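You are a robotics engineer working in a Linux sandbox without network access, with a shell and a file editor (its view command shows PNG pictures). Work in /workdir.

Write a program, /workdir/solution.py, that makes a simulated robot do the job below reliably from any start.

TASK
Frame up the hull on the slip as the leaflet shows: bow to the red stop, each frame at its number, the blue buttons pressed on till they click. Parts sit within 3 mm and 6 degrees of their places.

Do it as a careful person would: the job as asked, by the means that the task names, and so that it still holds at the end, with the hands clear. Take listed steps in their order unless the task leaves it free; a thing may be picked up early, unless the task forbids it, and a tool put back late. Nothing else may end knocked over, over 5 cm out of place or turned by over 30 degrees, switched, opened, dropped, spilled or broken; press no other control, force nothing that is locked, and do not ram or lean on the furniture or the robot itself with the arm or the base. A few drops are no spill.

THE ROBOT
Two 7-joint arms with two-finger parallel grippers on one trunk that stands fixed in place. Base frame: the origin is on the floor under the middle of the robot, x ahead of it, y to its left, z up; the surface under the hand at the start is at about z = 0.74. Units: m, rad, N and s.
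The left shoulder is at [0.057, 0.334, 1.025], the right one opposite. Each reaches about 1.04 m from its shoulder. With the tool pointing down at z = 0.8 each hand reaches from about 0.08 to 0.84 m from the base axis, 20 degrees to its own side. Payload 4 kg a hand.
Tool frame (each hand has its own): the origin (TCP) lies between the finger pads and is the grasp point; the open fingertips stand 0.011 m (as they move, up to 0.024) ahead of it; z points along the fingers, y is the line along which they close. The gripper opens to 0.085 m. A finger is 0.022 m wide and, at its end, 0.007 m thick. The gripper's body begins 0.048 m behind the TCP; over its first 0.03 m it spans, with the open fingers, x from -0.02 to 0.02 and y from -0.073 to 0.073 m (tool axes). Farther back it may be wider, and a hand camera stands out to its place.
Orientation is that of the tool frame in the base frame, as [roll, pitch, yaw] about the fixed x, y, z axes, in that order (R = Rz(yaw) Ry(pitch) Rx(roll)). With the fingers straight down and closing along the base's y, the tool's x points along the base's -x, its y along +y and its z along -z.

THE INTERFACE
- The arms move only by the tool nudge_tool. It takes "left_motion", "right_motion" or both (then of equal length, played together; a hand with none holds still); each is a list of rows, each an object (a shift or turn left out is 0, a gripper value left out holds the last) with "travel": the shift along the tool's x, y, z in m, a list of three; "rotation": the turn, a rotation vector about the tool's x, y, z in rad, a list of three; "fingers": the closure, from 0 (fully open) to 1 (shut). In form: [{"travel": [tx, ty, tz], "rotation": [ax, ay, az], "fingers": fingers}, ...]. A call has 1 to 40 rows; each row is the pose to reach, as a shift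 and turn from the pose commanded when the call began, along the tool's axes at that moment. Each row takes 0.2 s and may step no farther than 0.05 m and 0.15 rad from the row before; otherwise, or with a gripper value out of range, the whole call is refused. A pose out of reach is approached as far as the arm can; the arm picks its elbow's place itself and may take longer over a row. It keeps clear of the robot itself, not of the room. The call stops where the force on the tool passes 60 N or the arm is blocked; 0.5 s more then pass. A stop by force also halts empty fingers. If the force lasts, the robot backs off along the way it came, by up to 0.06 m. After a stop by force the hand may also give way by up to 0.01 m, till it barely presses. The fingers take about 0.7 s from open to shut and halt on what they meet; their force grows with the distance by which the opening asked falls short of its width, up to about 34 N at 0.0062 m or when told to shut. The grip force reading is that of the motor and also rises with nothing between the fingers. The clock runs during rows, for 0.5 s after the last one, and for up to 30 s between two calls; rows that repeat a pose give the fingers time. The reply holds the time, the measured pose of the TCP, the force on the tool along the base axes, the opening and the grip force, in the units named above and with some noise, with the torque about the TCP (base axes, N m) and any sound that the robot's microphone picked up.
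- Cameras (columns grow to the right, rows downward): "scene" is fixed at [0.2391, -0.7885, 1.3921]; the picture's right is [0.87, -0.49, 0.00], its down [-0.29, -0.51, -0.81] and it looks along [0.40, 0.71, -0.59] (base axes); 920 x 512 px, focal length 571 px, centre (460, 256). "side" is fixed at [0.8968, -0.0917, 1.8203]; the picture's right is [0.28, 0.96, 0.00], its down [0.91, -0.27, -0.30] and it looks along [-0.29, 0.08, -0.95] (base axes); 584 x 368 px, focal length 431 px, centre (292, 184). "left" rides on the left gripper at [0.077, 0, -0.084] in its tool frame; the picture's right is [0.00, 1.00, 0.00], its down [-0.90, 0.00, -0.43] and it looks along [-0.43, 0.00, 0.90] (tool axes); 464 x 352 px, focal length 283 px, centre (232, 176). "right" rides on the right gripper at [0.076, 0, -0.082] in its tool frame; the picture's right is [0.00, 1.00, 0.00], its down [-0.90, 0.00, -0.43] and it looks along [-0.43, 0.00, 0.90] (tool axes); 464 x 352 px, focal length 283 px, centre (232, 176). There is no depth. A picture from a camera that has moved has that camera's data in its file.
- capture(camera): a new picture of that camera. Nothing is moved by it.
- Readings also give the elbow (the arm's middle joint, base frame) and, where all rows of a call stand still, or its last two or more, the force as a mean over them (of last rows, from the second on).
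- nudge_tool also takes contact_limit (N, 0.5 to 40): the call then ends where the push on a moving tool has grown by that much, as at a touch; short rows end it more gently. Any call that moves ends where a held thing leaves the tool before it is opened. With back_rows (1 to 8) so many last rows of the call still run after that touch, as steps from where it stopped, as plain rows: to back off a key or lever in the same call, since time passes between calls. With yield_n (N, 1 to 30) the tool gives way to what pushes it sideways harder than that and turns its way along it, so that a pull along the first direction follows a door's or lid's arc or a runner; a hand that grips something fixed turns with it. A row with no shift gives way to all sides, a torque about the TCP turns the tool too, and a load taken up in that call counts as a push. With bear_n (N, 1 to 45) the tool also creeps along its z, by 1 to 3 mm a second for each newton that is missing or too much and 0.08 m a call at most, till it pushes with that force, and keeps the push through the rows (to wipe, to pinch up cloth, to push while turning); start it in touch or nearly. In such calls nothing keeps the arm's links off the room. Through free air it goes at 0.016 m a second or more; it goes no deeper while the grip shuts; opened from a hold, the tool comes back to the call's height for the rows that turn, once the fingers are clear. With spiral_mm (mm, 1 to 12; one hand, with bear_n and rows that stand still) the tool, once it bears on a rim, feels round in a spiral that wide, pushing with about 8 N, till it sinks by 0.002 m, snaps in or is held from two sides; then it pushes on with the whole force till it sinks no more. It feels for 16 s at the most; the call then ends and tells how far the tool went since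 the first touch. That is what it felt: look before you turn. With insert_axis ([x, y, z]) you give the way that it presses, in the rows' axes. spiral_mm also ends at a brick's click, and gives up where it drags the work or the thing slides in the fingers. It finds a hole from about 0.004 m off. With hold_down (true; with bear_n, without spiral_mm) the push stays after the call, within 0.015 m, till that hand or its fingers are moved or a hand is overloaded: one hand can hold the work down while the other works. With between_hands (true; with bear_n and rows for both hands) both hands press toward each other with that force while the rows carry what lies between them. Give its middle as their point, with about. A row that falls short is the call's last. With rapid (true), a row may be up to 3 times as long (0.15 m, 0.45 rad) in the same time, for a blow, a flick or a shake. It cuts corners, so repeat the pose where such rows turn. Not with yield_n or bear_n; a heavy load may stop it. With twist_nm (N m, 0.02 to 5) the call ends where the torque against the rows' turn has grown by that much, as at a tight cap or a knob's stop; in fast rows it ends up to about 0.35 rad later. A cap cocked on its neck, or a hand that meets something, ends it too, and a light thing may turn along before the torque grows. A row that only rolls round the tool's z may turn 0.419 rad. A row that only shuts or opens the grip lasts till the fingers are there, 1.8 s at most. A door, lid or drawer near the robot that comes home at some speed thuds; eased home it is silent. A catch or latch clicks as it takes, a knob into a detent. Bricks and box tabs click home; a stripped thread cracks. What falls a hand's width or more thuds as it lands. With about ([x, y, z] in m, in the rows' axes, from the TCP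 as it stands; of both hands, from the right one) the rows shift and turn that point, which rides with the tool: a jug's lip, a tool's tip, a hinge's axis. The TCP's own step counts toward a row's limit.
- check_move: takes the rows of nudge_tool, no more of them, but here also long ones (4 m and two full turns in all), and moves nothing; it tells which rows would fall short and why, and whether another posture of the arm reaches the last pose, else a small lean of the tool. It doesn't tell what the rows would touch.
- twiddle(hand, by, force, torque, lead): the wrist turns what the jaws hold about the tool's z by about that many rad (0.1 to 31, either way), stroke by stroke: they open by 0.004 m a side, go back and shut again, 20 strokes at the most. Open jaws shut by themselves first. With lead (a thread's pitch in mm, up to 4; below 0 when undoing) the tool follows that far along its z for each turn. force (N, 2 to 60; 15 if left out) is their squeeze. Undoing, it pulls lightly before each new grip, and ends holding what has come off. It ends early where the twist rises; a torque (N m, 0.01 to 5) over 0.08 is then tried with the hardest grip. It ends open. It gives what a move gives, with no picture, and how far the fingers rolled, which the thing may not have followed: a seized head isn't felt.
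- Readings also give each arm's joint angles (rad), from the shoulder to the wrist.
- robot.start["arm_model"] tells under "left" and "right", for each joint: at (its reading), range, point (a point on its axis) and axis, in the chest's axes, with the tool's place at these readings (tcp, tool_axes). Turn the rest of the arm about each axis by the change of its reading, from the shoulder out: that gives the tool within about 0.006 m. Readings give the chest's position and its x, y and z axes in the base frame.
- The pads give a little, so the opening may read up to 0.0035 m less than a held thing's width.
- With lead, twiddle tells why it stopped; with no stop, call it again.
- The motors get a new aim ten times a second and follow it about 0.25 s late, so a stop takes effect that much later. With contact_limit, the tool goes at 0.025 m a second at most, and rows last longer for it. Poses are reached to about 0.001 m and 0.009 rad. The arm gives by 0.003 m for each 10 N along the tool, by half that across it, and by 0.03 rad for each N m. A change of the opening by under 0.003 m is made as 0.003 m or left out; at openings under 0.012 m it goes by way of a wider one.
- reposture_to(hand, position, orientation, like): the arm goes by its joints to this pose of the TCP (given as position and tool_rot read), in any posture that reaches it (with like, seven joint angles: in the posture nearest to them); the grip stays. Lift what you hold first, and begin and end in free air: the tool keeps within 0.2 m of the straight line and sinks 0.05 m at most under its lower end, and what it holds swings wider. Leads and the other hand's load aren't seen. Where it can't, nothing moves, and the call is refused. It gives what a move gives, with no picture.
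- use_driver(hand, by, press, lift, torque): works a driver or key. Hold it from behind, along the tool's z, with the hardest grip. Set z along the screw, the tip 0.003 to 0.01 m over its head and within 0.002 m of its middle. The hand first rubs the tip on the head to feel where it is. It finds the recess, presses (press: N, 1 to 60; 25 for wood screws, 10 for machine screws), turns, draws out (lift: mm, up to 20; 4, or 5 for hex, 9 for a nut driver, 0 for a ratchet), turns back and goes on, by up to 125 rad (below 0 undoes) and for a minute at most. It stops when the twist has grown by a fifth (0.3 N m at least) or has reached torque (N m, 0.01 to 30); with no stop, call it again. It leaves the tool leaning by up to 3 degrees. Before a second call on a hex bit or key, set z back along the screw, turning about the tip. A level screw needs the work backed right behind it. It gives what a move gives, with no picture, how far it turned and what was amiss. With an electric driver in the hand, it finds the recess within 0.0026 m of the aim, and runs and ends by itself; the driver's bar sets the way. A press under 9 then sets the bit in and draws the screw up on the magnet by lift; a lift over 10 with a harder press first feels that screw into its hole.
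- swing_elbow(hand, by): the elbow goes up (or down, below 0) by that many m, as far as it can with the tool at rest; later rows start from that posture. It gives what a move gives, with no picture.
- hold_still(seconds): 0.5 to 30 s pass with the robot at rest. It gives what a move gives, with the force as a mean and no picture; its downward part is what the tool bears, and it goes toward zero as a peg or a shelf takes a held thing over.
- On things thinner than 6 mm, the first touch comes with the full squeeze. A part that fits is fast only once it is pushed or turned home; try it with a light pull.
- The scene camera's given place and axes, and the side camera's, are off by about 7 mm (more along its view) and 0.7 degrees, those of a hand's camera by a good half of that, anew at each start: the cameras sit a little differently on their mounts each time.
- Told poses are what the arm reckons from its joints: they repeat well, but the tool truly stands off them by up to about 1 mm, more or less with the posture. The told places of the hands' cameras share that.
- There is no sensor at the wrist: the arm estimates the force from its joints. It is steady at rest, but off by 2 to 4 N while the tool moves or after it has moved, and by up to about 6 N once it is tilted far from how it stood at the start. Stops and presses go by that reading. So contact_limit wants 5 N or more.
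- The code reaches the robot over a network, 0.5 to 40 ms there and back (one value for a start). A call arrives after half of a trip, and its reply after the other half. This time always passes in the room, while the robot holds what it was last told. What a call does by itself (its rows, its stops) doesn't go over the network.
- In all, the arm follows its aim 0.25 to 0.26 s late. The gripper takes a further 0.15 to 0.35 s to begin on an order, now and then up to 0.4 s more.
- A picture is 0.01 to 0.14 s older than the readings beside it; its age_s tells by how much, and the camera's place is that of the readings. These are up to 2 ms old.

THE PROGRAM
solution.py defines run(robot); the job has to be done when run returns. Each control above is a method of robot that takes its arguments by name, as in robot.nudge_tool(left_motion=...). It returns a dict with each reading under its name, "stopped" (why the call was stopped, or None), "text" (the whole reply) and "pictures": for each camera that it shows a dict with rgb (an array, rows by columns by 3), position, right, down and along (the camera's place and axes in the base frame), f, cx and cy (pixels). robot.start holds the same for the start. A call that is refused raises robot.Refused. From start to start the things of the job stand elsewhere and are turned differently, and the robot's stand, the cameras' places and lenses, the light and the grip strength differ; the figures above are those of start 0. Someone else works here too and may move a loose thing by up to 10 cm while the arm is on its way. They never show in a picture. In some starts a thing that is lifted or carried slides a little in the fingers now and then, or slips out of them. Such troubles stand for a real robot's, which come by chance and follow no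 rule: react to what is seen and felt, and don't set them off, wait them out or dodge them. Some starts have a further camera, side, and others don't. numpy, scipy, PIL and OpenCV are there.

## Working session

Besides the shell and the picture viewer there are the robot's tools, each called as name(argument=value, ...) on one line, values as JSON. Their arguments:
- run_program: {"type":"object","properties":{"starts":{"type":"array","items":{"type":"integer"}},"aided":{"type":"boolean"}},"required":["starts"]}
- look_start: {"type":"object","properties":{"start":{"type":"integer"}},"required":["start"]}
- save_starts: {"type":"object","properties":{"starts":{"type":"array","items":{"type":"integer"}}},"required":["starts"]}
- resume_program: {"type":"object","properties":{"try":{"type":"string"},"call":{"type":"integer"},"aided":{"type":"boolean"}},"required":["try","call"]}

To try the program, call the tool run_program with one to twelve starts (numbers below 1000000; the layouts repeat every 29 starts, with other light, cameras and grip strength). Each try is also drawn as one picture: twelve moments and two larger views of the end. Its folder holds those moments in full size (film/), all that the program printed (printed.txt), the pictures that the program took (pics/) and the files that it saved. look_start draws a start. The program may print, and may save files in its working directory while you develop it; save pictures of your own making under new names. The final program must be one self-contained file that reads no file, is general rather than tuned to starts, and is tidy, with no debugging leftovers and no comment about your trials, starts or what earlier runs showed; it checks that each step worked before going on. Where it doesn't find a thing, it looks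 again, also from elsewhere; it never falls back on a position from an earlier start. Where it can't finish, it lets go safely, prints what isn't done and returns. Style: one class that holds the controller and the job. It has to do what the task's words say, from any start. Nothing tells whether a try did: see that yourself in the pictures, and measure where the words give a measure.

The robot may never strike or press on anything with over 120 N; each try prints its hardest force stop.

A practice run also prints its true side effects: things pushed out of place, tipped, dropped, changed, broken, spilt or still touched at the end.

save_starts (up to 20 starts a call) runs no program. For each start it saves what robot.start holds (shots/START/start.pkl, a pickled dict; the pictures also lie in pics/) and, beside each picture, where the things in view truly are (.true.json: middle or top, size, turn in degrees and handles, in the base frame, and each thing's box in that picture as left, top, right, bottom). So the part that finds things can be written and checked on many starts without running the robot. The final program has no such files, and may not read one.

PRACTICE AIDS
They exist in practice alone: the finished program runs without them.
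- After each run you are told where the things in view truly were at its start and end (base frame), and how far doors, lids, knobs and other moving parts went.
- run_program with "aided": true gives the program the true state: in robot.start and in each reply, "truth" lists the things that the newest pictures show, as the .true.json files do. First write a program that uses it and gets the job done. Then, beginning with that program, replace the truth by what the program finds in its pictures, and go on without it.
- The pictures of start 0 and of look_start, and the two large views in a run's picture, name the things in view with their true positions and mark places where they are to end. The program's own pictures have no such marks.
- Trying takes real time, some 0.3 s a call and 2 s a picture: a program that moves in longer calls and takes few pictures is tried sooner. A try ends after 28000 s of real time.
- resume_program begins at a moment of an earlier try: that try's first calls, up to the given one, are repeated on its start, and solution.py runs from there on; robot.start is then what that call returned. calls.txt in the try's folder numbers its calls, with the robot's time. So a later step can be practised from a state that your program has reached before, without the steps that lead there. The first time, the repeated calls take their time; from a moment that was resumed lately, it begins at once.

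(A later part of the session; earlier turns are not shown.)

View /workdir/tmp/a.png

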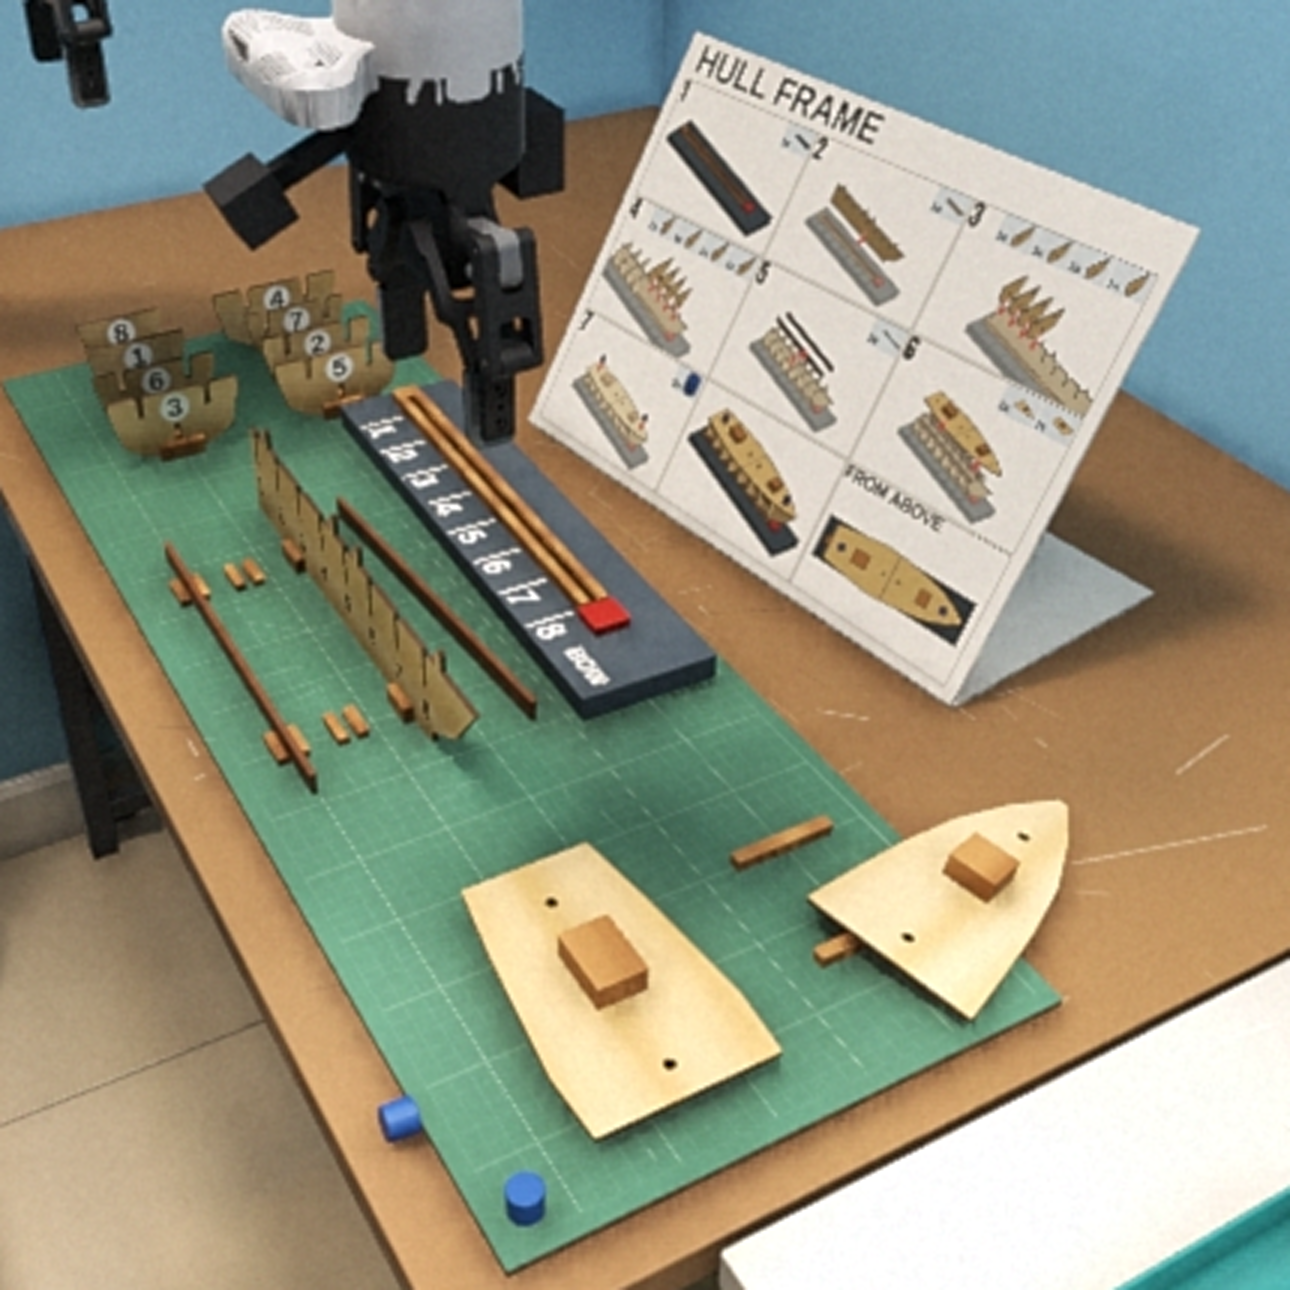

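```bash
cd /workdir; cat > truthlib.py <<'E'
import json,pickle
def truth(s):
    T={}
    for c in ['scene','side','left','right']:
        try: d=json.load(open(f'/workdir/shots/{s}/pics/000_{c}.true.json'))
        except: continue
        for t in d['things']:
            T.setdefault((t['name'],tuple(t['centre'])),t)
    return list(T.values())
def start(s): return pickle.load(open(f'/workdir/shots/{s}/start.pkl','rb'))
E
python3 - <<'E'
import sys; sys.path.insert(0,'/workdir')
from truthlib import *
for s in range(29):
    T=truth(s); st=start(s)
    k=[t for t in T if t['name']=='keel'][0]
    out=[]
    def f(t): return '(%d,%d,%d y%d t%d)'%(round((t['centre'][0])*1000),round((t['centre'][1])*1000),round(t['centre'][2]*1000),t['yaw'],t['tilt'])
    fr=sorted([t for t in T if t['name']=='hull frame'],key=lambda t:t['size'][1])
    ok=all(abs(t['yaw']+90)<1.5 and t['tilt']==0 for t in fr)
    print(s,list(st['pictures']),len(T),'fr',len(fr),ok,f(fr[0]),[ (int(round((t['centre'][0]-fr[0]['centre'][0])*1000)),int(round((t['centre'][1]-fr[0]['centre'][1])*1000))) for t in fr[1:]] if s<2 or not ok else '', 'L',st['left_position'],'R',st['right_position'])
    print('    ',' '.join(t['name'].split()[-1 if 'deck' not in t['name'] or 'button' in t['name'] else 0][:4]+f(t) for t in sorted(T,key=lambda t:t['name']) if t['name']!='hull frame'))
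E
```

```text
0 ['scene', 'right', 'left', 'side'] 16 fr 8 True (503,407,773 y-90 t0) [(0, -43), (124, -43), (124, -86), (0, -86), (0, -129), (124, -129), (124, 0)] L [0.4691, 0.2736, 1.0343] R [0.5201, -0.1578, 1.0127]
     aft(523,-302,765 y-90 t0) slip(658,63,763 y-91 t0) butt(407,-325,748 y89 t87) butt(435,-393,755 y98 t0) fore(730,-335,759 y19 t10) keel(529,12,785 y-90 t0) stri(453,20,756 y-90 t0) stri(579,18,756 y94 t0)
1 ['scene', 'right', 'left', 'side'] 16 fr 8 True (349,515,773 y-90 t0) [(0, -43), (124, -43), (124, -86), (0, -86), (1, -129), (125, -129), (124, 0)] L [0.4941, 0.3859, 1.0698] R [0.3749, -0.0283, 1.0261]
     aft(371,-195,765 y-90 t0) slip(484,123,763 y-90 t0) butt(271,-268,755 y122 t0) butt(335,-330,747 y68 t0) fore(501,-199,765 y-90 t0) keel(376,120,785 y-90 t0) stri(284,176,756 y-93 t0) stri(336,128,756 y-90 t0)
2 ['scene', 'right', 'left', 'side'] 16 fr 8 True (503,457,773 y-90 t0)  L [0.4335, 0.3277, 1.0703] R [0.4542, -0.069, 1.0417]
     aft(523,-252,765 y-90 t0) slip(637,65,763 y-90 t0) butt(441,-271,755 y105 t0) butt(411,-373,747 y-23 t0) fore(692,-221,764 y177 t10) keel(529,62,785 y-90 t0) stri(428,19,756 y-81 t0) stri(489,70,756 y-90 t0)
3 ['scene', 'right', 'left', 'side'] 16 fr 8 True (353,407,773 y-90 t0)  L [0.4851, 0.2442, 1.064] R [0.4529, -0.0775, 1.1007]
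     aft(373,-303,765 y-90 t0) slip(487,15,763 y-90 t0) butt(254,-315,747 y66 t0) butt(289,-330,755 y-90 t0) fore(543,-336,764 y-174 t10) keel(379,12,785 y-90 t0) stri(359,303,756 y-1 t0) stri(339,20,756 y-90 t0)
4 ['scene', 'right', 'left', 'side'] 16 fr 8 True (503,407,773 y-90 t0)  L [0.5101, 0.3647, 1.0502] R [0.5154, -0.1729, 1.028]
     aft(500,-339,765 y20 t0) slip(637,15,763 y-90 t0) butt(404,-193,747 y105 t0) butt(443,-214,755 y131 t0) fore(703,-360,763 y-170 t8) keel(529,12,785 y-90 t0) stri(432,76,756 y102 t0) stri(489,20,756 y-90 t0)
5 ['scene', 'right', 'left', 'side'] 16 fr 8 True (503,507,773 y-90 t0)  L [0.514, 0.3592, 0.9924] R [0.373, -0.048, 1.028]
     aft(534,-222,765 y95 t0) slip(637,115,763 y-90 t0) butt(406,-228,748 y94 t87) butt(406,-267,748 y81 t87) fore(705,-219,761 y-57 t13) keel(529,112,785 y-90 t0) stri(453,120,756 y-90 t0) stri(489,120,756 y-90 t0)
6 ['scene', 'right', 'left', 'side'] 16 fr 8 True (353,357,773 y-90 t0)  L [0.5008, 0.2118, 1.0157] R [0.5051, -0.2001, 1.0474]
     aft(373,-353,765 y-90 t0) slip(487,-35,763 y-90 t0) butt(273,-305,755 y85 t0) butt(330,-474,748 y-178 t90) fore(536,-366,765 y120 t11) keel(379,-38,785 y-90 t0) stri(278,-91,756 y94 t0) stri(339,-30,756 y-90 t0)
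7 ['scene', 'right', 'left', 'side'] 16 fr 8 True (453,507,773 y-90 t0)  L [0.4806, 0.4491, 1.0672] R [0.4568, -0.054, 1.0114]
     aft(473,-203,765 y-90 t0) slip(587,115,763 y-90 t0) butt(344,-176,748 y-81 t90) butt(369,-311,755 y16 t0) fore(660,-270,762 y6 t7) keel(479,112,785 y-90 t0) stri(403,30,756 y91 t0) stri(515,56,756 y86 t0)
8 ['scene', 'right', 'left', 'side'] 16 fr 8 True (353,407,773 y-90 t0)  L [0.4873, 0.2407, 1.0713] R [0.4508, -0.0892, 1.0273]
     aft(373,-303,765 y-90 t0) slip(487,15,763 y-90 t0) butt(286,-348,755 y-16 t0) butt(281,-414,755 y-41 t0) fore(503,-307,765 y-90 t0) keel(379,12,785 y-90 t0) stri(278,-42,756 y-108 t0) stri(339,20,756 y-90 t0)
9 ['scene', 'right', 'left', 'side'] 16 fr 8 True (453,457,773 y-90 t0)  L [0.5035, 0.3735, 1.0271] R [0.4491, -0.0995, 1.0561]
     aft(473,-253,765 y-90 t0) slip(614,86,763 y90 t0) butt(357,-188,748 y92 t87) butt(356,-316,747 y-4 t0) fore(603,-257,765 y-90 t0) keel(479,62,785 y-90 t0) stri(333,312,742 y101 t90) stri(439,70,756 y-90 t0)
10 ['scene', 'right', 'left', 'side'] 16 fr 8 True (503,457,773 y-90 t0)  L [0.4744, 0.2632, 1.0429] R [0.4446, -0.1167, 1.0929]
     aft(523,-252,765 y-90 t0) slip(637,65,763 y-90 t0) butt(425,-184,755 y140 t0) butt(424,-336,755 y127 t0) fore(671,-318,763 y69 t6) keel(529,62,785 y-90 t0) stri(453,70,756 y-90 t0) stri(489,70,756 y-90 t0)
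11 ['scene', 'right', 'left', 'side'] 16 fr 8 True (403,407,773 y-90 t0)  L [0.5037, 0.374, 1.032] R [0.5109, -0.1847, 1.0465]
     aft(423,-303,765 y-90 t0) slip(537,15,763 y-90 t0) butt(322,-213,755 y-85 t0) butt(318,-274,755 y-33 t0) fore(599,-328,763 y176 t9) keel(429,12,785 y-90 t0) stri(353,20,756 y-90 t0) stri(389,20,756 y-90 t0)
12 ['scene', 'right', 'left', 'side'] 16 fr 8 True (397,363,773 y-90 t0)  L [0.4317, 0.1588, 1.093] R [0.4281, -0.1675, 1.0865]
     aft(423,-346,765 y-90 t0) slip(514,-25,763 y92 t0) butt(320,-363,755 y-57 t0) butt(327,-433,755 y-74 t0) fore(631,-400,758 y34 t9) keel(426,-32,785 y-90 t0) stri(350,-24,756 y-90 t0) stri(386,-24,756 y-90 t0)
13 ['scene', 'right', 'left', 'side'] 16 fr 8 True (453,357,773 y-90 t0)  L [0.5028, 0.206, 1.039] R [0.4877, -0.2401, 1.0037]
     aft(473,-353,765 y-90 t0) slip(587,-35,763 y-90 t0) butt(354,-237,747 y79 t0) butt(369,-350,755 y47 t0) fore(660,-368,759 y63 t14) keel(479,-38,785 y-90 t0) stri(381,-26,756 y90 t0) stri(439,-30,756 y-90 t0)
14 ['scene', 'right', 'left', 'side'] 16 fr 8 True (453,407,773 y-90 t0)  L [0.4863, 0.2424, 1.0244] R [0.5188, -0.1612, 1.0104]
     aft(473,-303,765 y-90 t0) slip(587,15,763 y-90 t0) butt(384,-179,755 y-128 t0) butt(344,-301,748 y-83 t90) fore(653,-312,761 y153 t8) keel(479,12,785 y-90 t0) stri(403,20,756 y-90 t0) stri(439,20,756 y-90 t0)
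15 ['scene', 'right', 'left', 'side'] 16 fr 8 True (503,407,773 y-90 t0)  L [0.4824, 0.2514, 1.031] R [0.5232, -0.1463, 1.0347]
     aft(523,-303,765 y-90 t0) slip(637,15,763 y-90 t0) butt(399,-169,748 y118 t87) butt(405,-298,747 y-172 t0) fore(698,-351,763 y-176 t9) keel(529,12,785 y-90 t0) stri(424,247,756 y95 t0) stri(489,20,756 y-90 t0)
16 ['scene', 'right', 'left', 'side'] 16 fr 8 True (453,507,773 y-90 t0)  L [0.5105, 0.364, 0.9948] R [0.4517, -0.0859, 1.0722]
     aft(473,-203,765 y-90 t0) slip(560,113,763 y88 t0) butt(387,-285,755 y-12 t0) butt(496,-312,755 y1 t0) fore(615,-246,765 y-78 t0) keel(479,112,785 y-90 t0) stri(390,5,756 y-90 t0) stri(439,120,756 y-90 t0)
17 ['scene', 'right', 'left', 'side'] 16 fr 8 True (403,407,773 y-90 t0)  L [0.4923, 0.2297, 1.0427] R [0.4439, -0.119, 1.0605]
     aft(423,-303,765 y-90 t0) slip(567,37,763 y81 t0) butt(335,-252,755 y-150 t0) butt(307,-355,748 y-82 t87) fore(553,-307,765 y-90 t0) keel(429,12,785 y-90 t0) stri(353,20,756 y-90 t0) stri(389,20,756 y-90 t0)
18 ['scene', 'right', 'left', 'side'] 16 fr 8 True (403,307,773 y-90 t0)  L [0.4458, 0.114, 1.0448] R [0.5015, -0.2094, 1.0134]
     aft(423,-403,765 y-90 t0) slip(576,-57,763 y-90 t0) butt(297,-450,748 y85 t90) butt(300,-476,748 y-94 t90) fore(604,-430,761 y-50 t12) keel(429,-88,785 y-90 t0) stri(338,-112,756 y89 t0) stri(389,-80,756 y-90 t0)
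19 ['scene', 'right', 'left', 'side'] 16 fr 8 True (503,407,773 y-90 t0)  L [0.4744, 0.2654, 1.0805] R [0.4369, -0.1435, 1.0598]
     aft(468,-239,763 y0 t6) slip(637,15,763 y-90 t0) butt(422,-358,755 y-22 t0) butt(509,-414,755 y-146 t0) fore(695,-315,763 y101 t12) keel(529,12,785 y-90 t0) stri(427,-40,756 y80 t0) stri(489,20,756 y-90 t0)
20 ['scene', 'right', 'left', 'side'] 16 fr 8 True (453,457,773 y-90 t0)  L [0.4673, 0.2775, 1.0635] R [0.4548, -0.0685, 1.0314]
     aft(473,-253,765 y-90 t0) slip(587,65,763 y-90 t0) butt(418,-148,755 y27 t0) butt(379,-227,755 y84 t0) fore(653,-261,762 y-99 t11) keel(479,62,785 y-90 t0) stri(382,248,756 y91 t0) stri(439,70,756 y-90 t0)
21 ['scene', 'right', 'left', 'side'] 16 fr 8 True (503,457,773 y-90 t0)  L [0.5099, 0.365, 1.0373] R [0.4478, -0.1036, 1.051]
     aft(523,-252,765 y-90 t0) slip(637,65,763 y-90 t0) butt(403,-255,748 y-48 t90) butt(412,-374,747 y-117 t0) fore(671,-333,761 y-108 t6) keel(529,62,785 y-90 t0) stri(422,212,756 y84 t0) stri(489,70,756 y-90 t0)
22 ['scene', 'right', 'left', 'side'] 16 fr 8 True (403,507,773 y-90 t0)  L [0.4733, 0.4118, 1.0087] R [0.3748, -0.033, 1.0878]
     aft(423,-203,765 y-90 t0) slip(537,115,763 y-90 t0) butt(328,-128,755 y134 t0) butt(307,-281,747 y-109 t0) fore(584,-264,763 y-88 t6) keel(429,112,785 y-90 t0) stri(353,120,756 y-90 t0) stri(389,120,756 y-90 t0)
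23 ['scene', 'right', 'left', 'side'] 16 fr 8 True (503,457,773 y-90 t0)  L [0.4825, 0.2494, 1.0801] R [0.5146, -0.1744, 1.0329]
     aft(513,-295,765 y-106 t6) slip(637,65,763 y-90 t0) butt(402,-224,748 y-98 t87) butt(405,-361,747 y141 t0) fore(724,-258,759 y53 t12) keel(529,62,785 y-90 t0) stri(424,-28,756 y73 t0) stri(489,70,756 y-90 t0)
24 ['scene', 'right', 'left', 'side'] 16 fr 8 True (403,407,773 y-90 t0)  L [0.4777, 0.2606, 1.0011] R [0.5323, -0.1085, 1.0159]
     aft(423,-303,765 y-90 t0) slip(524,63,763 y88 t0) butt(340,-167,755 y-128 t0) butt(324,-308,755 y127 t0) fore(553,-307,765 y-90 t0) keel(429,12,785 y-90 t0) stri(353,20,756 y-90 t0) stri(389,20,756 y-90 t0)
25 ['scene', 'right', 'left', 'side'] 16 fr 8 True (453,507,773 y-90 t0)  L [0.5198, 0.3901, 1.0625] R [0.3748, -0.0317, 1.0892]
     aft(473,-203,765 y-90 t0) slip(591,162,763 y-75 t0) butt(389,-180,755 y-90 t0) butt(446,-308,755 y154 t0) fore(661,-232,759 y61 t13) keel(479,112,785 y-90 t0) stri(382,161,756 y92 t0) stri(439,120,756 y-90 t0)
26 ['scene', 'right', 'left', 'side'] 16 fr 8 True (353,357,773 y-90 t0)  L [0.499, 0.2142, 1.0304] R [0.4776, -0.2604, 0.9992]
     aft(373,-353,765 y-90 t0) slip(495,-17,763 y93 t0) butt(257,-334,748 y-86 t87) butt(269,-463,755 y141 t0) fore(502,-435,761 y-91 t6) keel(379,-38,785 y-90 t0) stri(303,-30,756 y-90 t0) stri(339,-30,756 y-90 t0)
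27 ['scene', 'right', 'left', 'side'] 16 fr 8 True (453,457,773 y-90 t0)  L [0.4666, 0.2788, 1.0117] R [0.4401, -0.1324, 1.094]
     aft(473,-253,765 y-90 t0) slip(587,65,763 y-90 t0) butt(357,-179,748 y-93 t87) butt(375,-316,755 y-160 t0) fore(636,-326,763 y-170 t8) keel(479,62,785 y-90 t0) stri(355,23,748 y-89 t0) stri(439,70,756 y-90 t0)
28 ['scene', 'right', 'left', 'side'] 16 fr 8 True (503,457,773 y-90 t0)  L [0.4643, 0.3735, 1.0722] R [0.5255, -0.1403, 1.0078]
     aft(523,-252,765 y-90 t0) slip(672,49,763 y-83 t0) butt(406,-175,747 y-4 t0) butt(445,-220,755 y-27 t0) fore(730,-289,757 y-66 t10) keel(529,62,785 y-90 t0) stri(453,70,756 y-90 t0) stri(489,70,756 y-90 t0)
```

```bash
cd /workdir; python3 - <<'E'
import cv2,numpy as np
def sheet(ss,name):
    ims=[]
    for s in ss:
        im=cv2.imread(f'shots/{s}/pics/000_side.png'); cv2.putText(im,str(s),(5,25),0,0.9,(0,0,255),2); ims.append(im)
    print([i.shape for i in ims])
    ims=[cv2.resize(i,(584,368)) for i in ims]
    rows=[np.hstack(ims[i:i+3]) for i in range(0,len(ims),3)]
    cv2.imwrite(name,np.vstack(rows))
sheet([1,3,5,6,7,9,12,15,17],'tmp/a.png')
E
```

```text
[(368, 584, 3), (368, 584, 3), (368, 584, 3), (368, 584, 3), (368, 584, 3), (368, 584, 3), (368, 584, 3), (368, 584, 3), (368, 584, 3)]
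```

View /workdir/tmp/a.png

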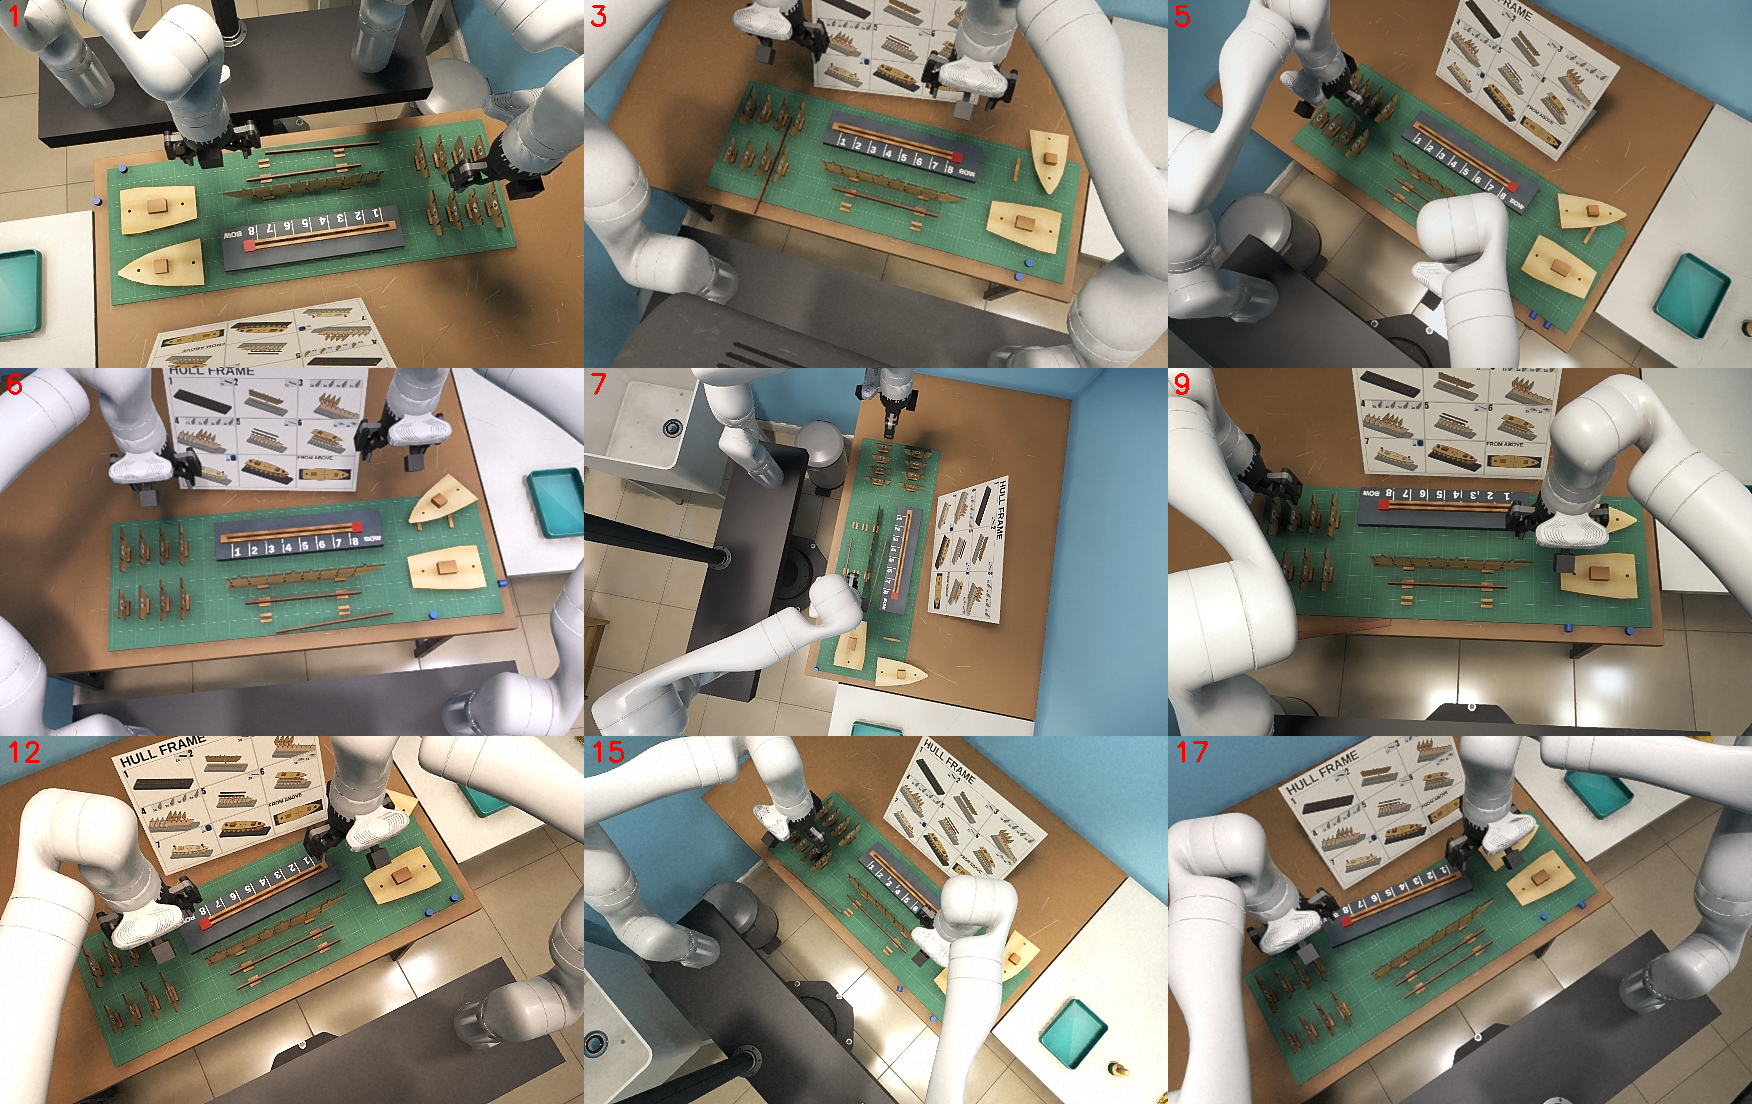

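look_start(start=9)

```text
clock: 0.0
left_position: [0.5035, 0.3735, 1.0271]
left_tool_rot: [3.141, 0.002, 3.14]
left_contact_force: [0.0, 0.0, 0.0]
left_wrist_torque: [0.0, 0.0, 0.0]
left_finger_gap: 0.0851
left_grip_force: 0.0
left_joint angles: [0.578, 0.475, 1.054, 1.522, -0.415, 1.386, -2.635]
left_elbow: [0.23, 0.2293, 1.3958]
right_position: [0.4491, -0.0995, 1.0561]
right_tool_rot: [3.142, 0.002, 3.14]
right_contact_force: [0.0, 0.0, 0.0]
right_wrist_torque: [0.0, 0.0, 0.0]
right_finger_gap: 0.0851
right_grip_force: 0.0
right_joint angles: [0.241, 0.38, -0.436, 1.391, 0.161, 1.403, 2.464]
right_elbow: [0.2111, -0.2991, 1.416]
chest position: [0.0001, 0.0, 1.0248]
chest axes: [[1.0, 0.0, 0.0], [0.0, 1.0, 0.0], [0.0, 0.0, 1.0]]
pictures: runs/003_start9/pics/000_scene.png, runs/003_start9/pics/000_right.png, runs/003_start9/pics/000_left.png, runs/003_start9/pics/000_side.png
```

View /workdir/runs/003_start9/pics/000_scene.png

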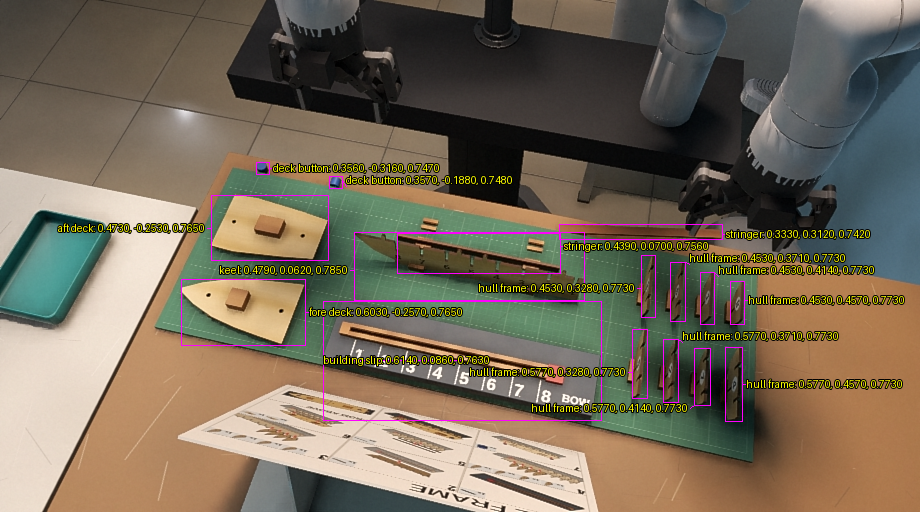

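```bash
cd /workdir; cat > explib.py <<'E'
import numpy as np, pickle, time
from scipy.spatial.transform import Rotation as Rot
def Rz(a): return Rot.from_euler('z',a).as_matrix()
def Ry(a): return Rot.from_euler('y',a).as_matrix()
def Rx(a): return Rot.from_euler('x',a).as_matrix()
DOWN=np.diag([-1.,1,-1])
class X:
    def __init__(s,robot):
        s.r=robot; s.last=robot.start; s.n=0; s.log=[]
    def pose(s,h):
        return np.array(s.last[h+'_position']),Rot.from_euler('xyz',s.last[h+'_tool_rot']).as_matrix()
    def go(s,h,p,R=None,f=None,step=0.045,**kw):
        p0,R0=s.pose(h)
        if R is None: R=R0
        d=R0.T@(np.array(p)-p0); w=Rot.from_matrix(R0.T@R).as_rotvec()
        n=int(max(1,np.ceil(np.linalg.norm(d)/step),np.ceil(np.linalg.norm(w)/0.14)))
        rows=[dict(travel=list(d*(i+1)/n),rotation=list(w*(i+1)/n)) for i in range(n)]
        if f is not None: rows[0]['fingers']=f
        s.last=s.r.nudge_tool(**{h+'_motion':rows},**kw)
        p1,R1=s.pose(h)
        print('go',h,np.round(p,4),'err',np.round((p1-p)*1000,1),np.round(Rot.from_matrix(R1@R.T).as_rotvec(),3),s.last['stopped'],list(s.last.get('pictures',{})),'F',s.last[h+'_contact_force'],'q',s.last[h+'_joint angles'])
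        return s.last
    def snap(s,c,tag=''):
        r=s.r.capture(camera=c)
        pic=r['pictures'][c]
        s.log.append(dict(tag=tag,cam=c,pic=pic,read={k:v for k,v in r.items() if k not in('pictures',)}))
        return pic
    def save(s):
        pickle.dump(s.log,open('log.pkl','wb'))
    def look(s,h,target,dist,yaw,pitch,tag=''):
        "camera looks at target from dist; pitch 0 = tool straight down"
        R=Rz(yaw)@Ry(-pitch)@DOWN
        cam=np.array([0.0765,0,-0.083]); al=np.array([-0.43,0,0.903])
        p=np.array(target)-R@(cam+dist*al)
        s.go(h,p,R)
        return s.snap(h,tag)
E
cat explib.py > solution.py; cat >> solution.py <<'E'
def run(robot):
    x=X(robot)
    d=np.radians
    # start 8
    x.go('left',[0.40,0.45,1.05],DOWN)
    print(x.last['text'])
    for y in (0.13,0.02,-0.09):
        x.look('right',[0.487,y,0.775],0.19,0,d(-20),'slip')
    for y in (0.13,0.02,-0.09):
        x.look('right',[0.379,y,0.79],0.19,0,d(20),'keel')
    x.go('right',[0.4,-0.2,0.95],DOWN)
    x.look('right',[0.373,-0.303,0.765],0.19,0,d(-20),'aft')
    x.look('right',[0.503,-0.307,0.765],0.19,0,d(-20),'fore')
    x.look('right',[0.286,-0.348,0.755],0.15,0,d(0),'button')
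    x.go('right',[0.45,-0.1,1.0],DOWN)
    x.look('right',[0.80,0.015,0.85],0.27,0,d(35),'leaflet')
    x.go('right',[0.45,-0.3,1.05],DOWN)
    x.go('left',[0.40,0.25,0.98],Rz(d(90))@DOWN)
    x.look('left',[0.353,0.278,0.775],0.18,d(90),d(20),'frame')
    x.look('left',[0.477,0.278,0.775],0.18,d(90),d(20),'frame')
    x.look('left',[0.415,0.34,0.775],0.25,d(90),d(0),'frame')
    x.save()
E
```

```text
(no output)
```

run_program(starts=[8], aided=true)

```text
start 8: the program ran to its end; ended at 34 s after 31 calls; force stops 0; side effects: none; picture: runs/004_start8/film.png
truly, at the start (base frame, m): building slip middle [0.487, 0.015, 0.763], turned -90.0 degrees; keel middle [0.379, 0.012, 0.785], turned -90.0 degrees; hull frame middle [0.353, 0.364, 0.773], turned -90.0 degrees; hull frame middle [0.477, 0.321, 0.773], turned -90.0 degrees; hull frame middle [0.353, 0.278, 0.773], turned -90.0 degrees; hull frame middle [0.477, 0.407, 0.773], turned -90.0 degrees; hull frame middle [0.477, 0.278, 0.773], turned -90.0 degrees; hull frame middle [0.353, 0.321, 0.773], turned -90.0 degrees; hull frame middle [0.477, 0.364, 0.773], turned -90.0 degrees; hull frame middle [0.353, 0.407, 0.773], turned -90.0 degrees; stringer middle [0.278, -0.042, 0.756], turned -108.0 degrees; stringer middle [0.339, 0.02, 0.756], turned -90.0 degrees; aft deck middle [0.373, -0.303, 0.765], turned -90.0 degrees; fore deck middle [0.503, -0.307, 0.765], turned -90.0 degrees; deck button middle [0.286, -0.348, 0.755], turned -16.0 degrees; deck button middle [0.281, -0.414, 0.755], turned -41.0 degrees
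truly, at the end (base frame, m): building slip middle [0.487, 0.015, 0.763], turned -90.0 degrees; keel middle [0.379, 0.012, 0.785], turned -90.0 degrees; hull frame middle [0.353, 0.364, 0.773], turned -90.0 degrees; hull frame middle [0.477, 0.321, 0.773], turned -90.0 degrees; hull frame middle [0.353, 0.278, 0.773], turned -90.0 degrees; hull frame middle [0.477, 0.407, 0.773], turned -90.0 degrees; hull frame middle [0.477, 0.278, 0.773], turned -90.0 degrees; hull frame middle [0.353, 0.321, 0.773], turned -90.0 degrees; hull frame middle [0.477, 0.364, 0.773], turned -90.0 degrees; hull frame middle [0.353, 0.407, 0.773], turned -90.0 degrees; stringer middle [0.278, -0.042, 0.756], turned -108.0 degrees; stringer middle [0.339, 0.02, 0.756], turned -90.0 degrees; aft deck middle [0.373, -0.303, 0.765], turned -90.0 degrees; fore deck middle [0.503, -0.307, 0.765], turned -90.0 degrees; deck button middle [0.286, -0.348, 0.755], turned -16.0 degrees; deck button middle [0.281, -0.414, 0.755], turned -41.0 degrees
.134, 0.201, 1.92, 2.365]
go right [0.5124 0.02   0.86  ] err [1.  0.6 0.6] [ 0.001 -0.002 -0.001] None [] F [1.2, -2.2, 0.7] q [0.394, 1.072, -0.485, 0.834, 0.199, 1.569, 2.412]
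go right [ 0.5124 -0.09    0.86  ] err [ 0.5 -0.4  1.3] [ 0.001 -0.     0.001] None [] F [-0.3, -1.3, 0.0] q [0.18, 0.948, -0.503, 1.129, 0.223, 1.447, 2.529]
go right [0.3438 0.13   0.8715] err [ 0.2  0.4 -0.7] [-0.001  0.004 -0.006] None [] F [-1.1, 0.6, -0.7] q [1.056, 0.66, -0.227, 1.609, 0.625, 0.871, 1.501]
go right [0.3438 0.02   0.8715] err [ 0.4 -0.6 -0.1] [0.001 0.002 0.004] None [] F [-1.5, 2.9, 0.6] q [0.958, 0.473, -0.183, 1.965, 0.672, 0.661, 1.501]
go right [ 0.3438 -0.09    0.8715] err [0.5 0.2 0.9] [0.001 0.004 0.004] None [] F [-0.6, 2.7, 0.2] q [0.801, 0.312, -0.15, 2.25, 0.747, 0.485, 1.553]
go right [ 0.4  -0.2   0.95] err [-1.   0.6  0.4] [-0.002 -0.003 -0.001] None [] F [0.0, 0.4, -0.2] q [-0.183, 0.319, -0.703, 1.895, 0.248, 1.011, 2.515]
go right [ 0.3984 -0.303   0.85  ] err [-0.1  0.  -0.2] [-0.001 -0.003  0.001] None [] F [0.2, -0.2, 0.1] q [-0.332, 0.679, -0.593, 1.805, 0.319, 1.126, 2.733]
go right [ 0.5284 -0.307   0.85  ] err [ 0.2 -0.6  0.8] [-0.001  0.001  0.   ] None [] F [-1.8, -1.2, 0.7] q [-0.239, 0.904, -0.553, 1.293, 0.363, 1.408, 2.81]
go right [ 0.298  -0.348   0.8074] err [ 0.9 -0.5 -0. ] [-0.    -0.003 -0.   ] None [] F [-1.1, 1.4, -0.5] q [-0.511, 0.428, -0.548, 2.477, 0.654, 0.363, 2.524]
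go right [ 0.45 -0.1   1.  ] err [ 0.5 -0.3 -1. ] [-0.002 -0.002 -0.   ] None [] F [0.3, -0.2, -0.2] q [0.03, 0.496, -0.78, 1.515, 0.36, 1.279, 2.286]
go right [0.6753 0.015  0.959 ] err [-0.   0.5 -0.8] [ 0.     0.002 -0.001] None [] F [-0.9, 1.6, 0.2] q [0.433, 0.756, -0.445, 1.288, 0.956, 0.866, 1.899]
go right [ 0.45 -0.3   1.05] err [-0.7 -0.7  1.4] [0.006 0.    0.006] None [] F [-1.2, 0.4, 0.6] q [-0.541, 0.293, -0.806, 1.592, 0.209, 1.346, 2.857]
go left [0.4  0.25 0.98] err [ 0.9  0.3 -0.3] [0.003 0.001 0.005] None [] F [-2.8, 0.9, 0.0] q [-0.482, 0.286, -0.887, 1.869, 0.25, 1.105, 1.066]
go left [0.353  0.2499 0.8494] err [-0.4 -0.1  0.9] [-0.004 -0.004 -0.002] None [] F [-2.5, 0.9, 1.5] q [0.093, 0.525, -0.635, 2.128, 0.717, 0.96, 0.342]
go left [0.477  0.2499 0.8494] err [-0.7 -0.  -0.3] [ 0.004 -0.001 -0.003] None [] F [-3.4, 1.2, 0.7] q [0.037, 0.702, -0.593, 1.765, 0.759, 1.119, 0.562]
go left [0.415  0.309  0.9178] err [0.6 0.2 0.1] [-0.002 -0.006 -0.002] None [] F [-1.7, -1.2, 0.7] q [-0.607, 0.412, -0.876, 1.974, 0.393, 0.927, 1.105]
```

```bash
cd /workdir; ls -R runs/004_start8 | head -70; cat runs/004_start8/calls.txt | head; head -30 runs/004_start8/printed.txt
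```

```text
runs/004_start8:
calls.txt
film
film.png
log.pkl
pics
printed.txt
solution.py

runs/004_start8/film:
00_0s.png
01_6s.png
02_6s.png
03_11s.png
04_11s.png
05_16s.png
06_16s.png
07_22s.png
08_22s.png
09_30s.png
10_30s.png
11_34s.png

runs/004_start8/pics:
000_left.json
000_left.png
000_right.json
000_right.png
000_scene.json
000_scene.png
000_side.json
000_side.png
004_right.json
004_right.png
006_right.json
006_right.png
008_right.json
008_right.png
011_right.json
011_right.png
013_right.json
013_right.png
015_right.json
015_right.png
019_right.json
019_right.png
021_right.json
021_right.png
023_right.json
023_right.png
027_right.json
027_right.png
032_left.json
032_left.png
034_left.json
034_left.png
036_left.json
036_left.png
1 2.9 s nudge_tool
2 5.5 s nudge_tool
3 5.5 s capture
4 7.7 s nudge_tool
5 7.7 s capture
6 9.0 s nudge_tool
7 9.0 s capture
8 10.9 s nudge_tool
9 10.9 s capture
10 12.0 s nudge_tool
go left [0.4  0.45 1.05] err [ 0.5 -1.2 -0.1] [-0.001  0.002 -0.001] None [] F [-2.2, 0.0, 1.3] q [-1.286, 0.391, -1.314, 1.672, 0.386, 1.382, 3.058]
clock: 2.9
left_position: [0.4005, 0.4488, 1.0499]
left_tool_rot: [-3.141, -0.002, 3.141]
left_contact_force: [-2.2, 0.0, 1.3]
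left_wrist_torque: [-0.22, -0.25, -0.07]
left_finger_gap: 0.0851
left_grip_force: 0.0
left_joint angles: [-1.286, 0.391, -1.314, 1.672, 0.386, 1.382, 3.058]
left_elbow: [0.0942, 0.4809, 1.4161]
right_position: [0.4508, -0.0894, 1.0273]
right_tool_rot: [3.141, -0.002, 3.142]
right_contact_force: [-0.7, 0.5, -0.2]
right_wrist_torque: [-0.07, -0.09, 0.11]
right_finger_gap: 0.0851
right_grip_force: 0.1
right_joint angles: [0.218, 0.426, -0.504, 1.435, 0.206, 1.335, 2.41]
right_elbow: [0.2279, -0.2993, 1.4092]
left joints allow a turn about the tool's z of: [0.698, -6.283]
chest position: [0.0001, 0.0, 1.0249]
chest axes: [[1.0, 0.0, 0.0], [0.0, 1.0, 0.0], [0.0, 0.0, 1.0]]
go right [0.5124 0.13   0.86  ] err [-0.5  0.1 -0.7] [ 0.001 -0.002 -0.001] None [] F [0.0, -1.5, -0.1] q [0.663, 1.354, -0.454, 0.134, 0.201, 1.92, 2.365]
go right [0.5124 0.02   0.86  ] err [1.  0.6 0.6] [ 0.001 -0.002 -0.001] None [] F [1.2, -2.2, 0.7] q [0.394, 1.072, -0.485, 0.834, 0.199, 1.569, 2.412]
go right [ 0.5124 -0.09    0.86  ] err [ 0.5 -0.4  1.3] [ 0.001 -0.     0.001] None [] F [-0.3, -1.3, 0.0] q [0.18, 0.948, -0.503, 1.129, 0.223, 1.447, 2.529]
go right [0.3438 0.13   0.8715] err [ 0.2  0.4 -0.7] [-0.001  0.004 -0.006] None [] F [-1.1, 0.6, -0.7] q [1.056, 0.66, -0.227, 1.609, 0.625, 0.871, 1.501]
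go right [0.3438 0.02   0.8715] err [ 0.4 -0.6 -0.1] [0.001 0.002 0.004] None [] F [-1.5, 2.9, 0.6] q [0.958, 0.473, -0.183, 1.965, 0.672, 0.661, 1.501]
go right [ 0.3438 -0.09    0.8715] err [0.5 0.2 0.9] [0.001 0.004 0.004] None [] F [-0.6, 2.7, 0.2] q [0.801, 0.312, -0.15, 2.25, 0.747, 0.485, 1.553]
go right [ 0.4  -0.2   0.95] err [-1.   0.6  0.4] [-0.002 -0.003 -0.001] None [] F [0.0, 0.4, -0.2] q [-0.183, 0.319, -0.703, 1.895, 0.248, 1.011, 2.515]
go right [ 0.3984 -0.303   0.85  ] err [-0.1  0.  -0.2] [-0.001 -0.003  0.001] None [] F [0.2, -0.2, 0.1] q [-0.332, 0.679, -0.593, 1.805, 0.319, 1.126, 2.733]
go right [ 0.5284 -0.307   0.85  ] err [ 0.2 -0.6  0.8] [-0.001  0.001  0.   ] None [] F [-1.8, -1.2, 0.7] q [-0.239, 0.904, -0.553, 1.293, 0.363, 1.408, 2.81]
```

```bash
cd /workdir; cat > sheet.py <<'E'
import cv2,numpy as np,sys
def sheet(ims,name='tmp/a.png',cols=2,scale=1.0):
    ims=[cv2.imread(i) if isinstance(i,str) else i for i in ims]
    ims=[cv2.resize(i,None,fx=scale,fy=scale,interpolation=cv2.INTER_CUBIC if scale>1 else cv2.INTER_AREA) for i in ims]
    h=max(i.shape[0] for i in ims); w=max(i.shape[1] for i in ims)
    ims=[cv2.copyMakeBorder(i,0,h-i.shape[0],0,w-i.shape[1],cv2.BORDER_CONSTANT) for i in ims]
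    while len(ims)%cols: ims.append(np.zeros_like(ims[0]))
    cv2.imwrite(name,np.vstack([np.hstack(ims[i:i+cols]) for i in range(0,len(ims),cols)]))
if __name__=='__main__':
    sheet(sys.argv[3:],cols=int(sys.argv[1]),scale=float(sys.argv[2]))
E
P=runs/004_start8/pics; python3 sheet.py 2 1.8 $P/004_right.png $P/008_right.png $P/011_right.png $P/015_right.png
```

```text
(no output)
```

View /workdir/tmp/a.png

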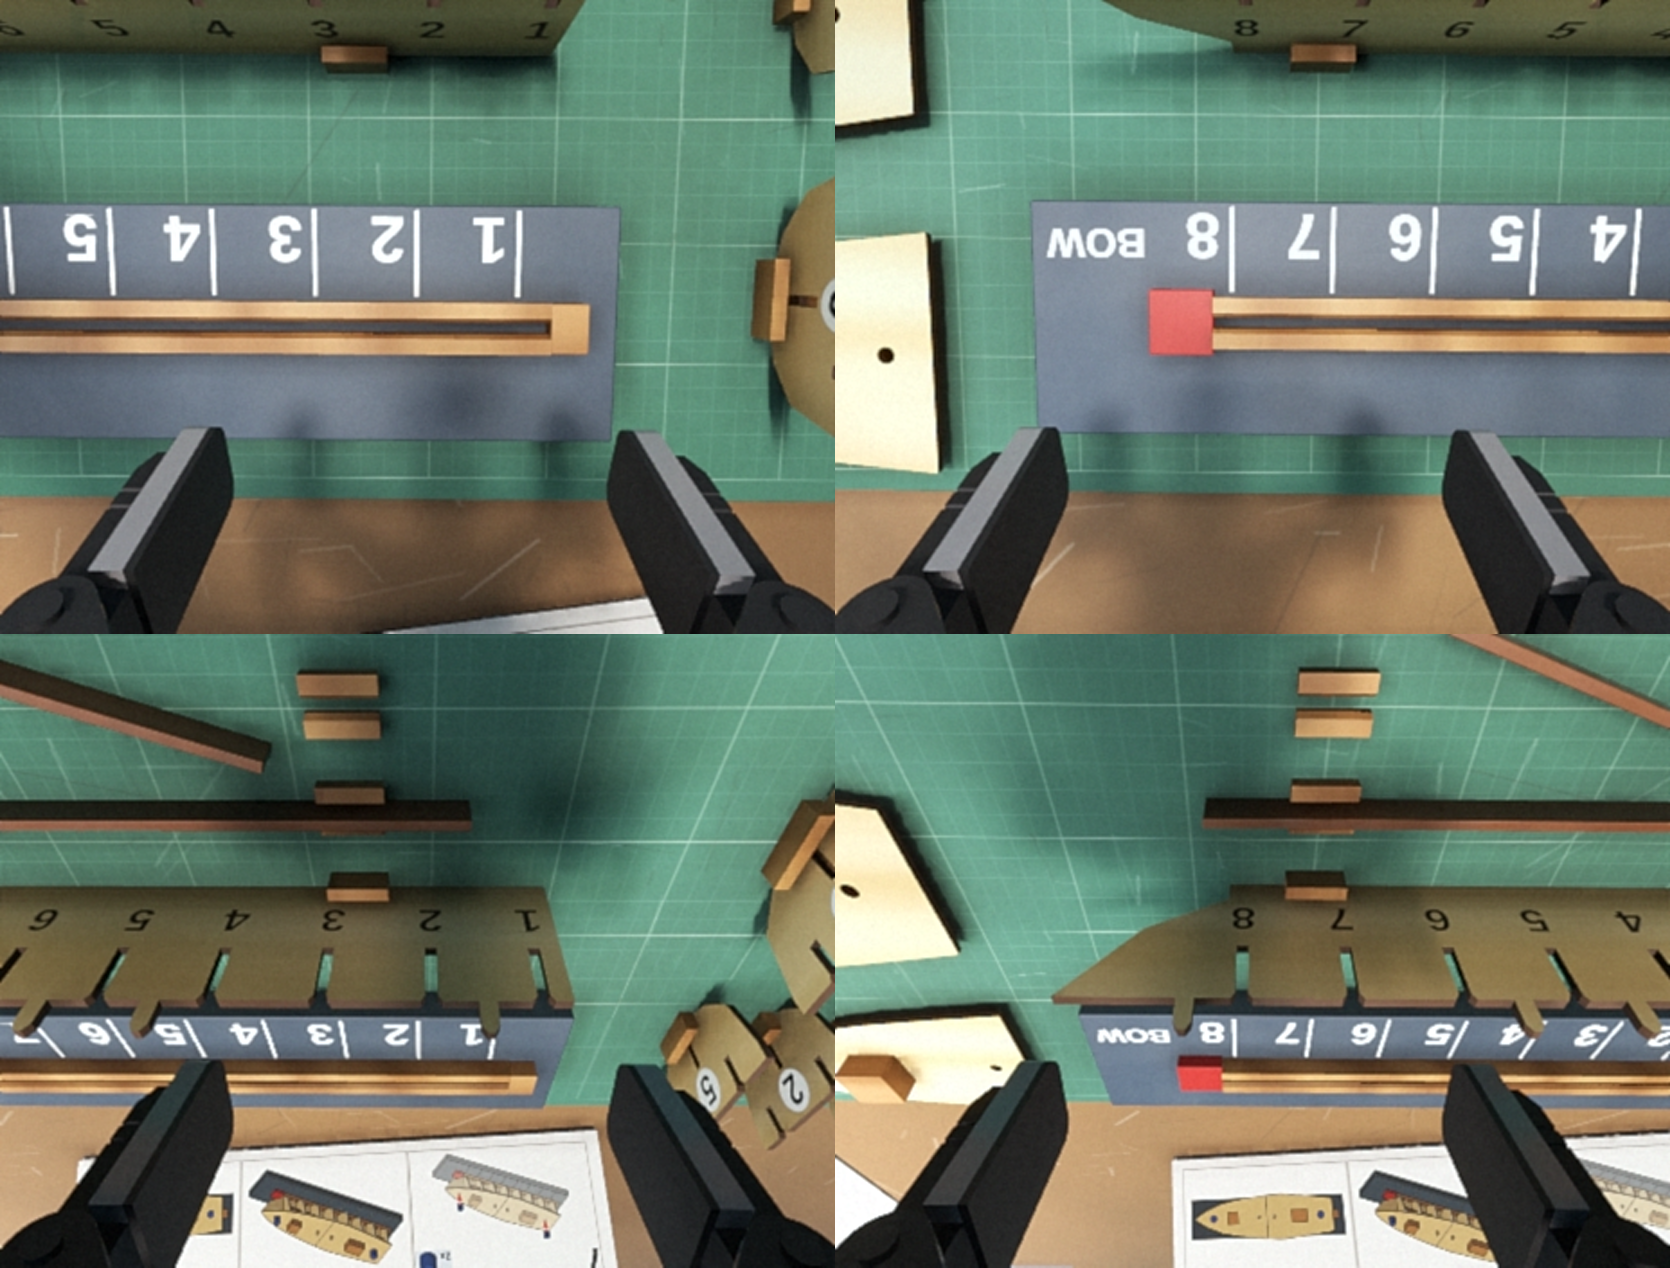

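```bash
cd /workdir; P=runs/004_start8/pics; python3 - <<'E'
from sheet import *
P='runs/004_start8/pics/'
r=lambda n: cv2.imread(P+n)[::-1,::-1].copy()
sheet([r('019_right.png'),r('021_right.png'),r('023_right.png'),r('036_left.png')],cols=2,scale=1.8)
sheet([r('032_left.png'),r('034_left.png')],'tmp/b.png',cols=2,scale=2)
sheet([r('027_right.png')],'tmp/c.png',cols=1,scale=3)
E
```

```text
(no output)
```

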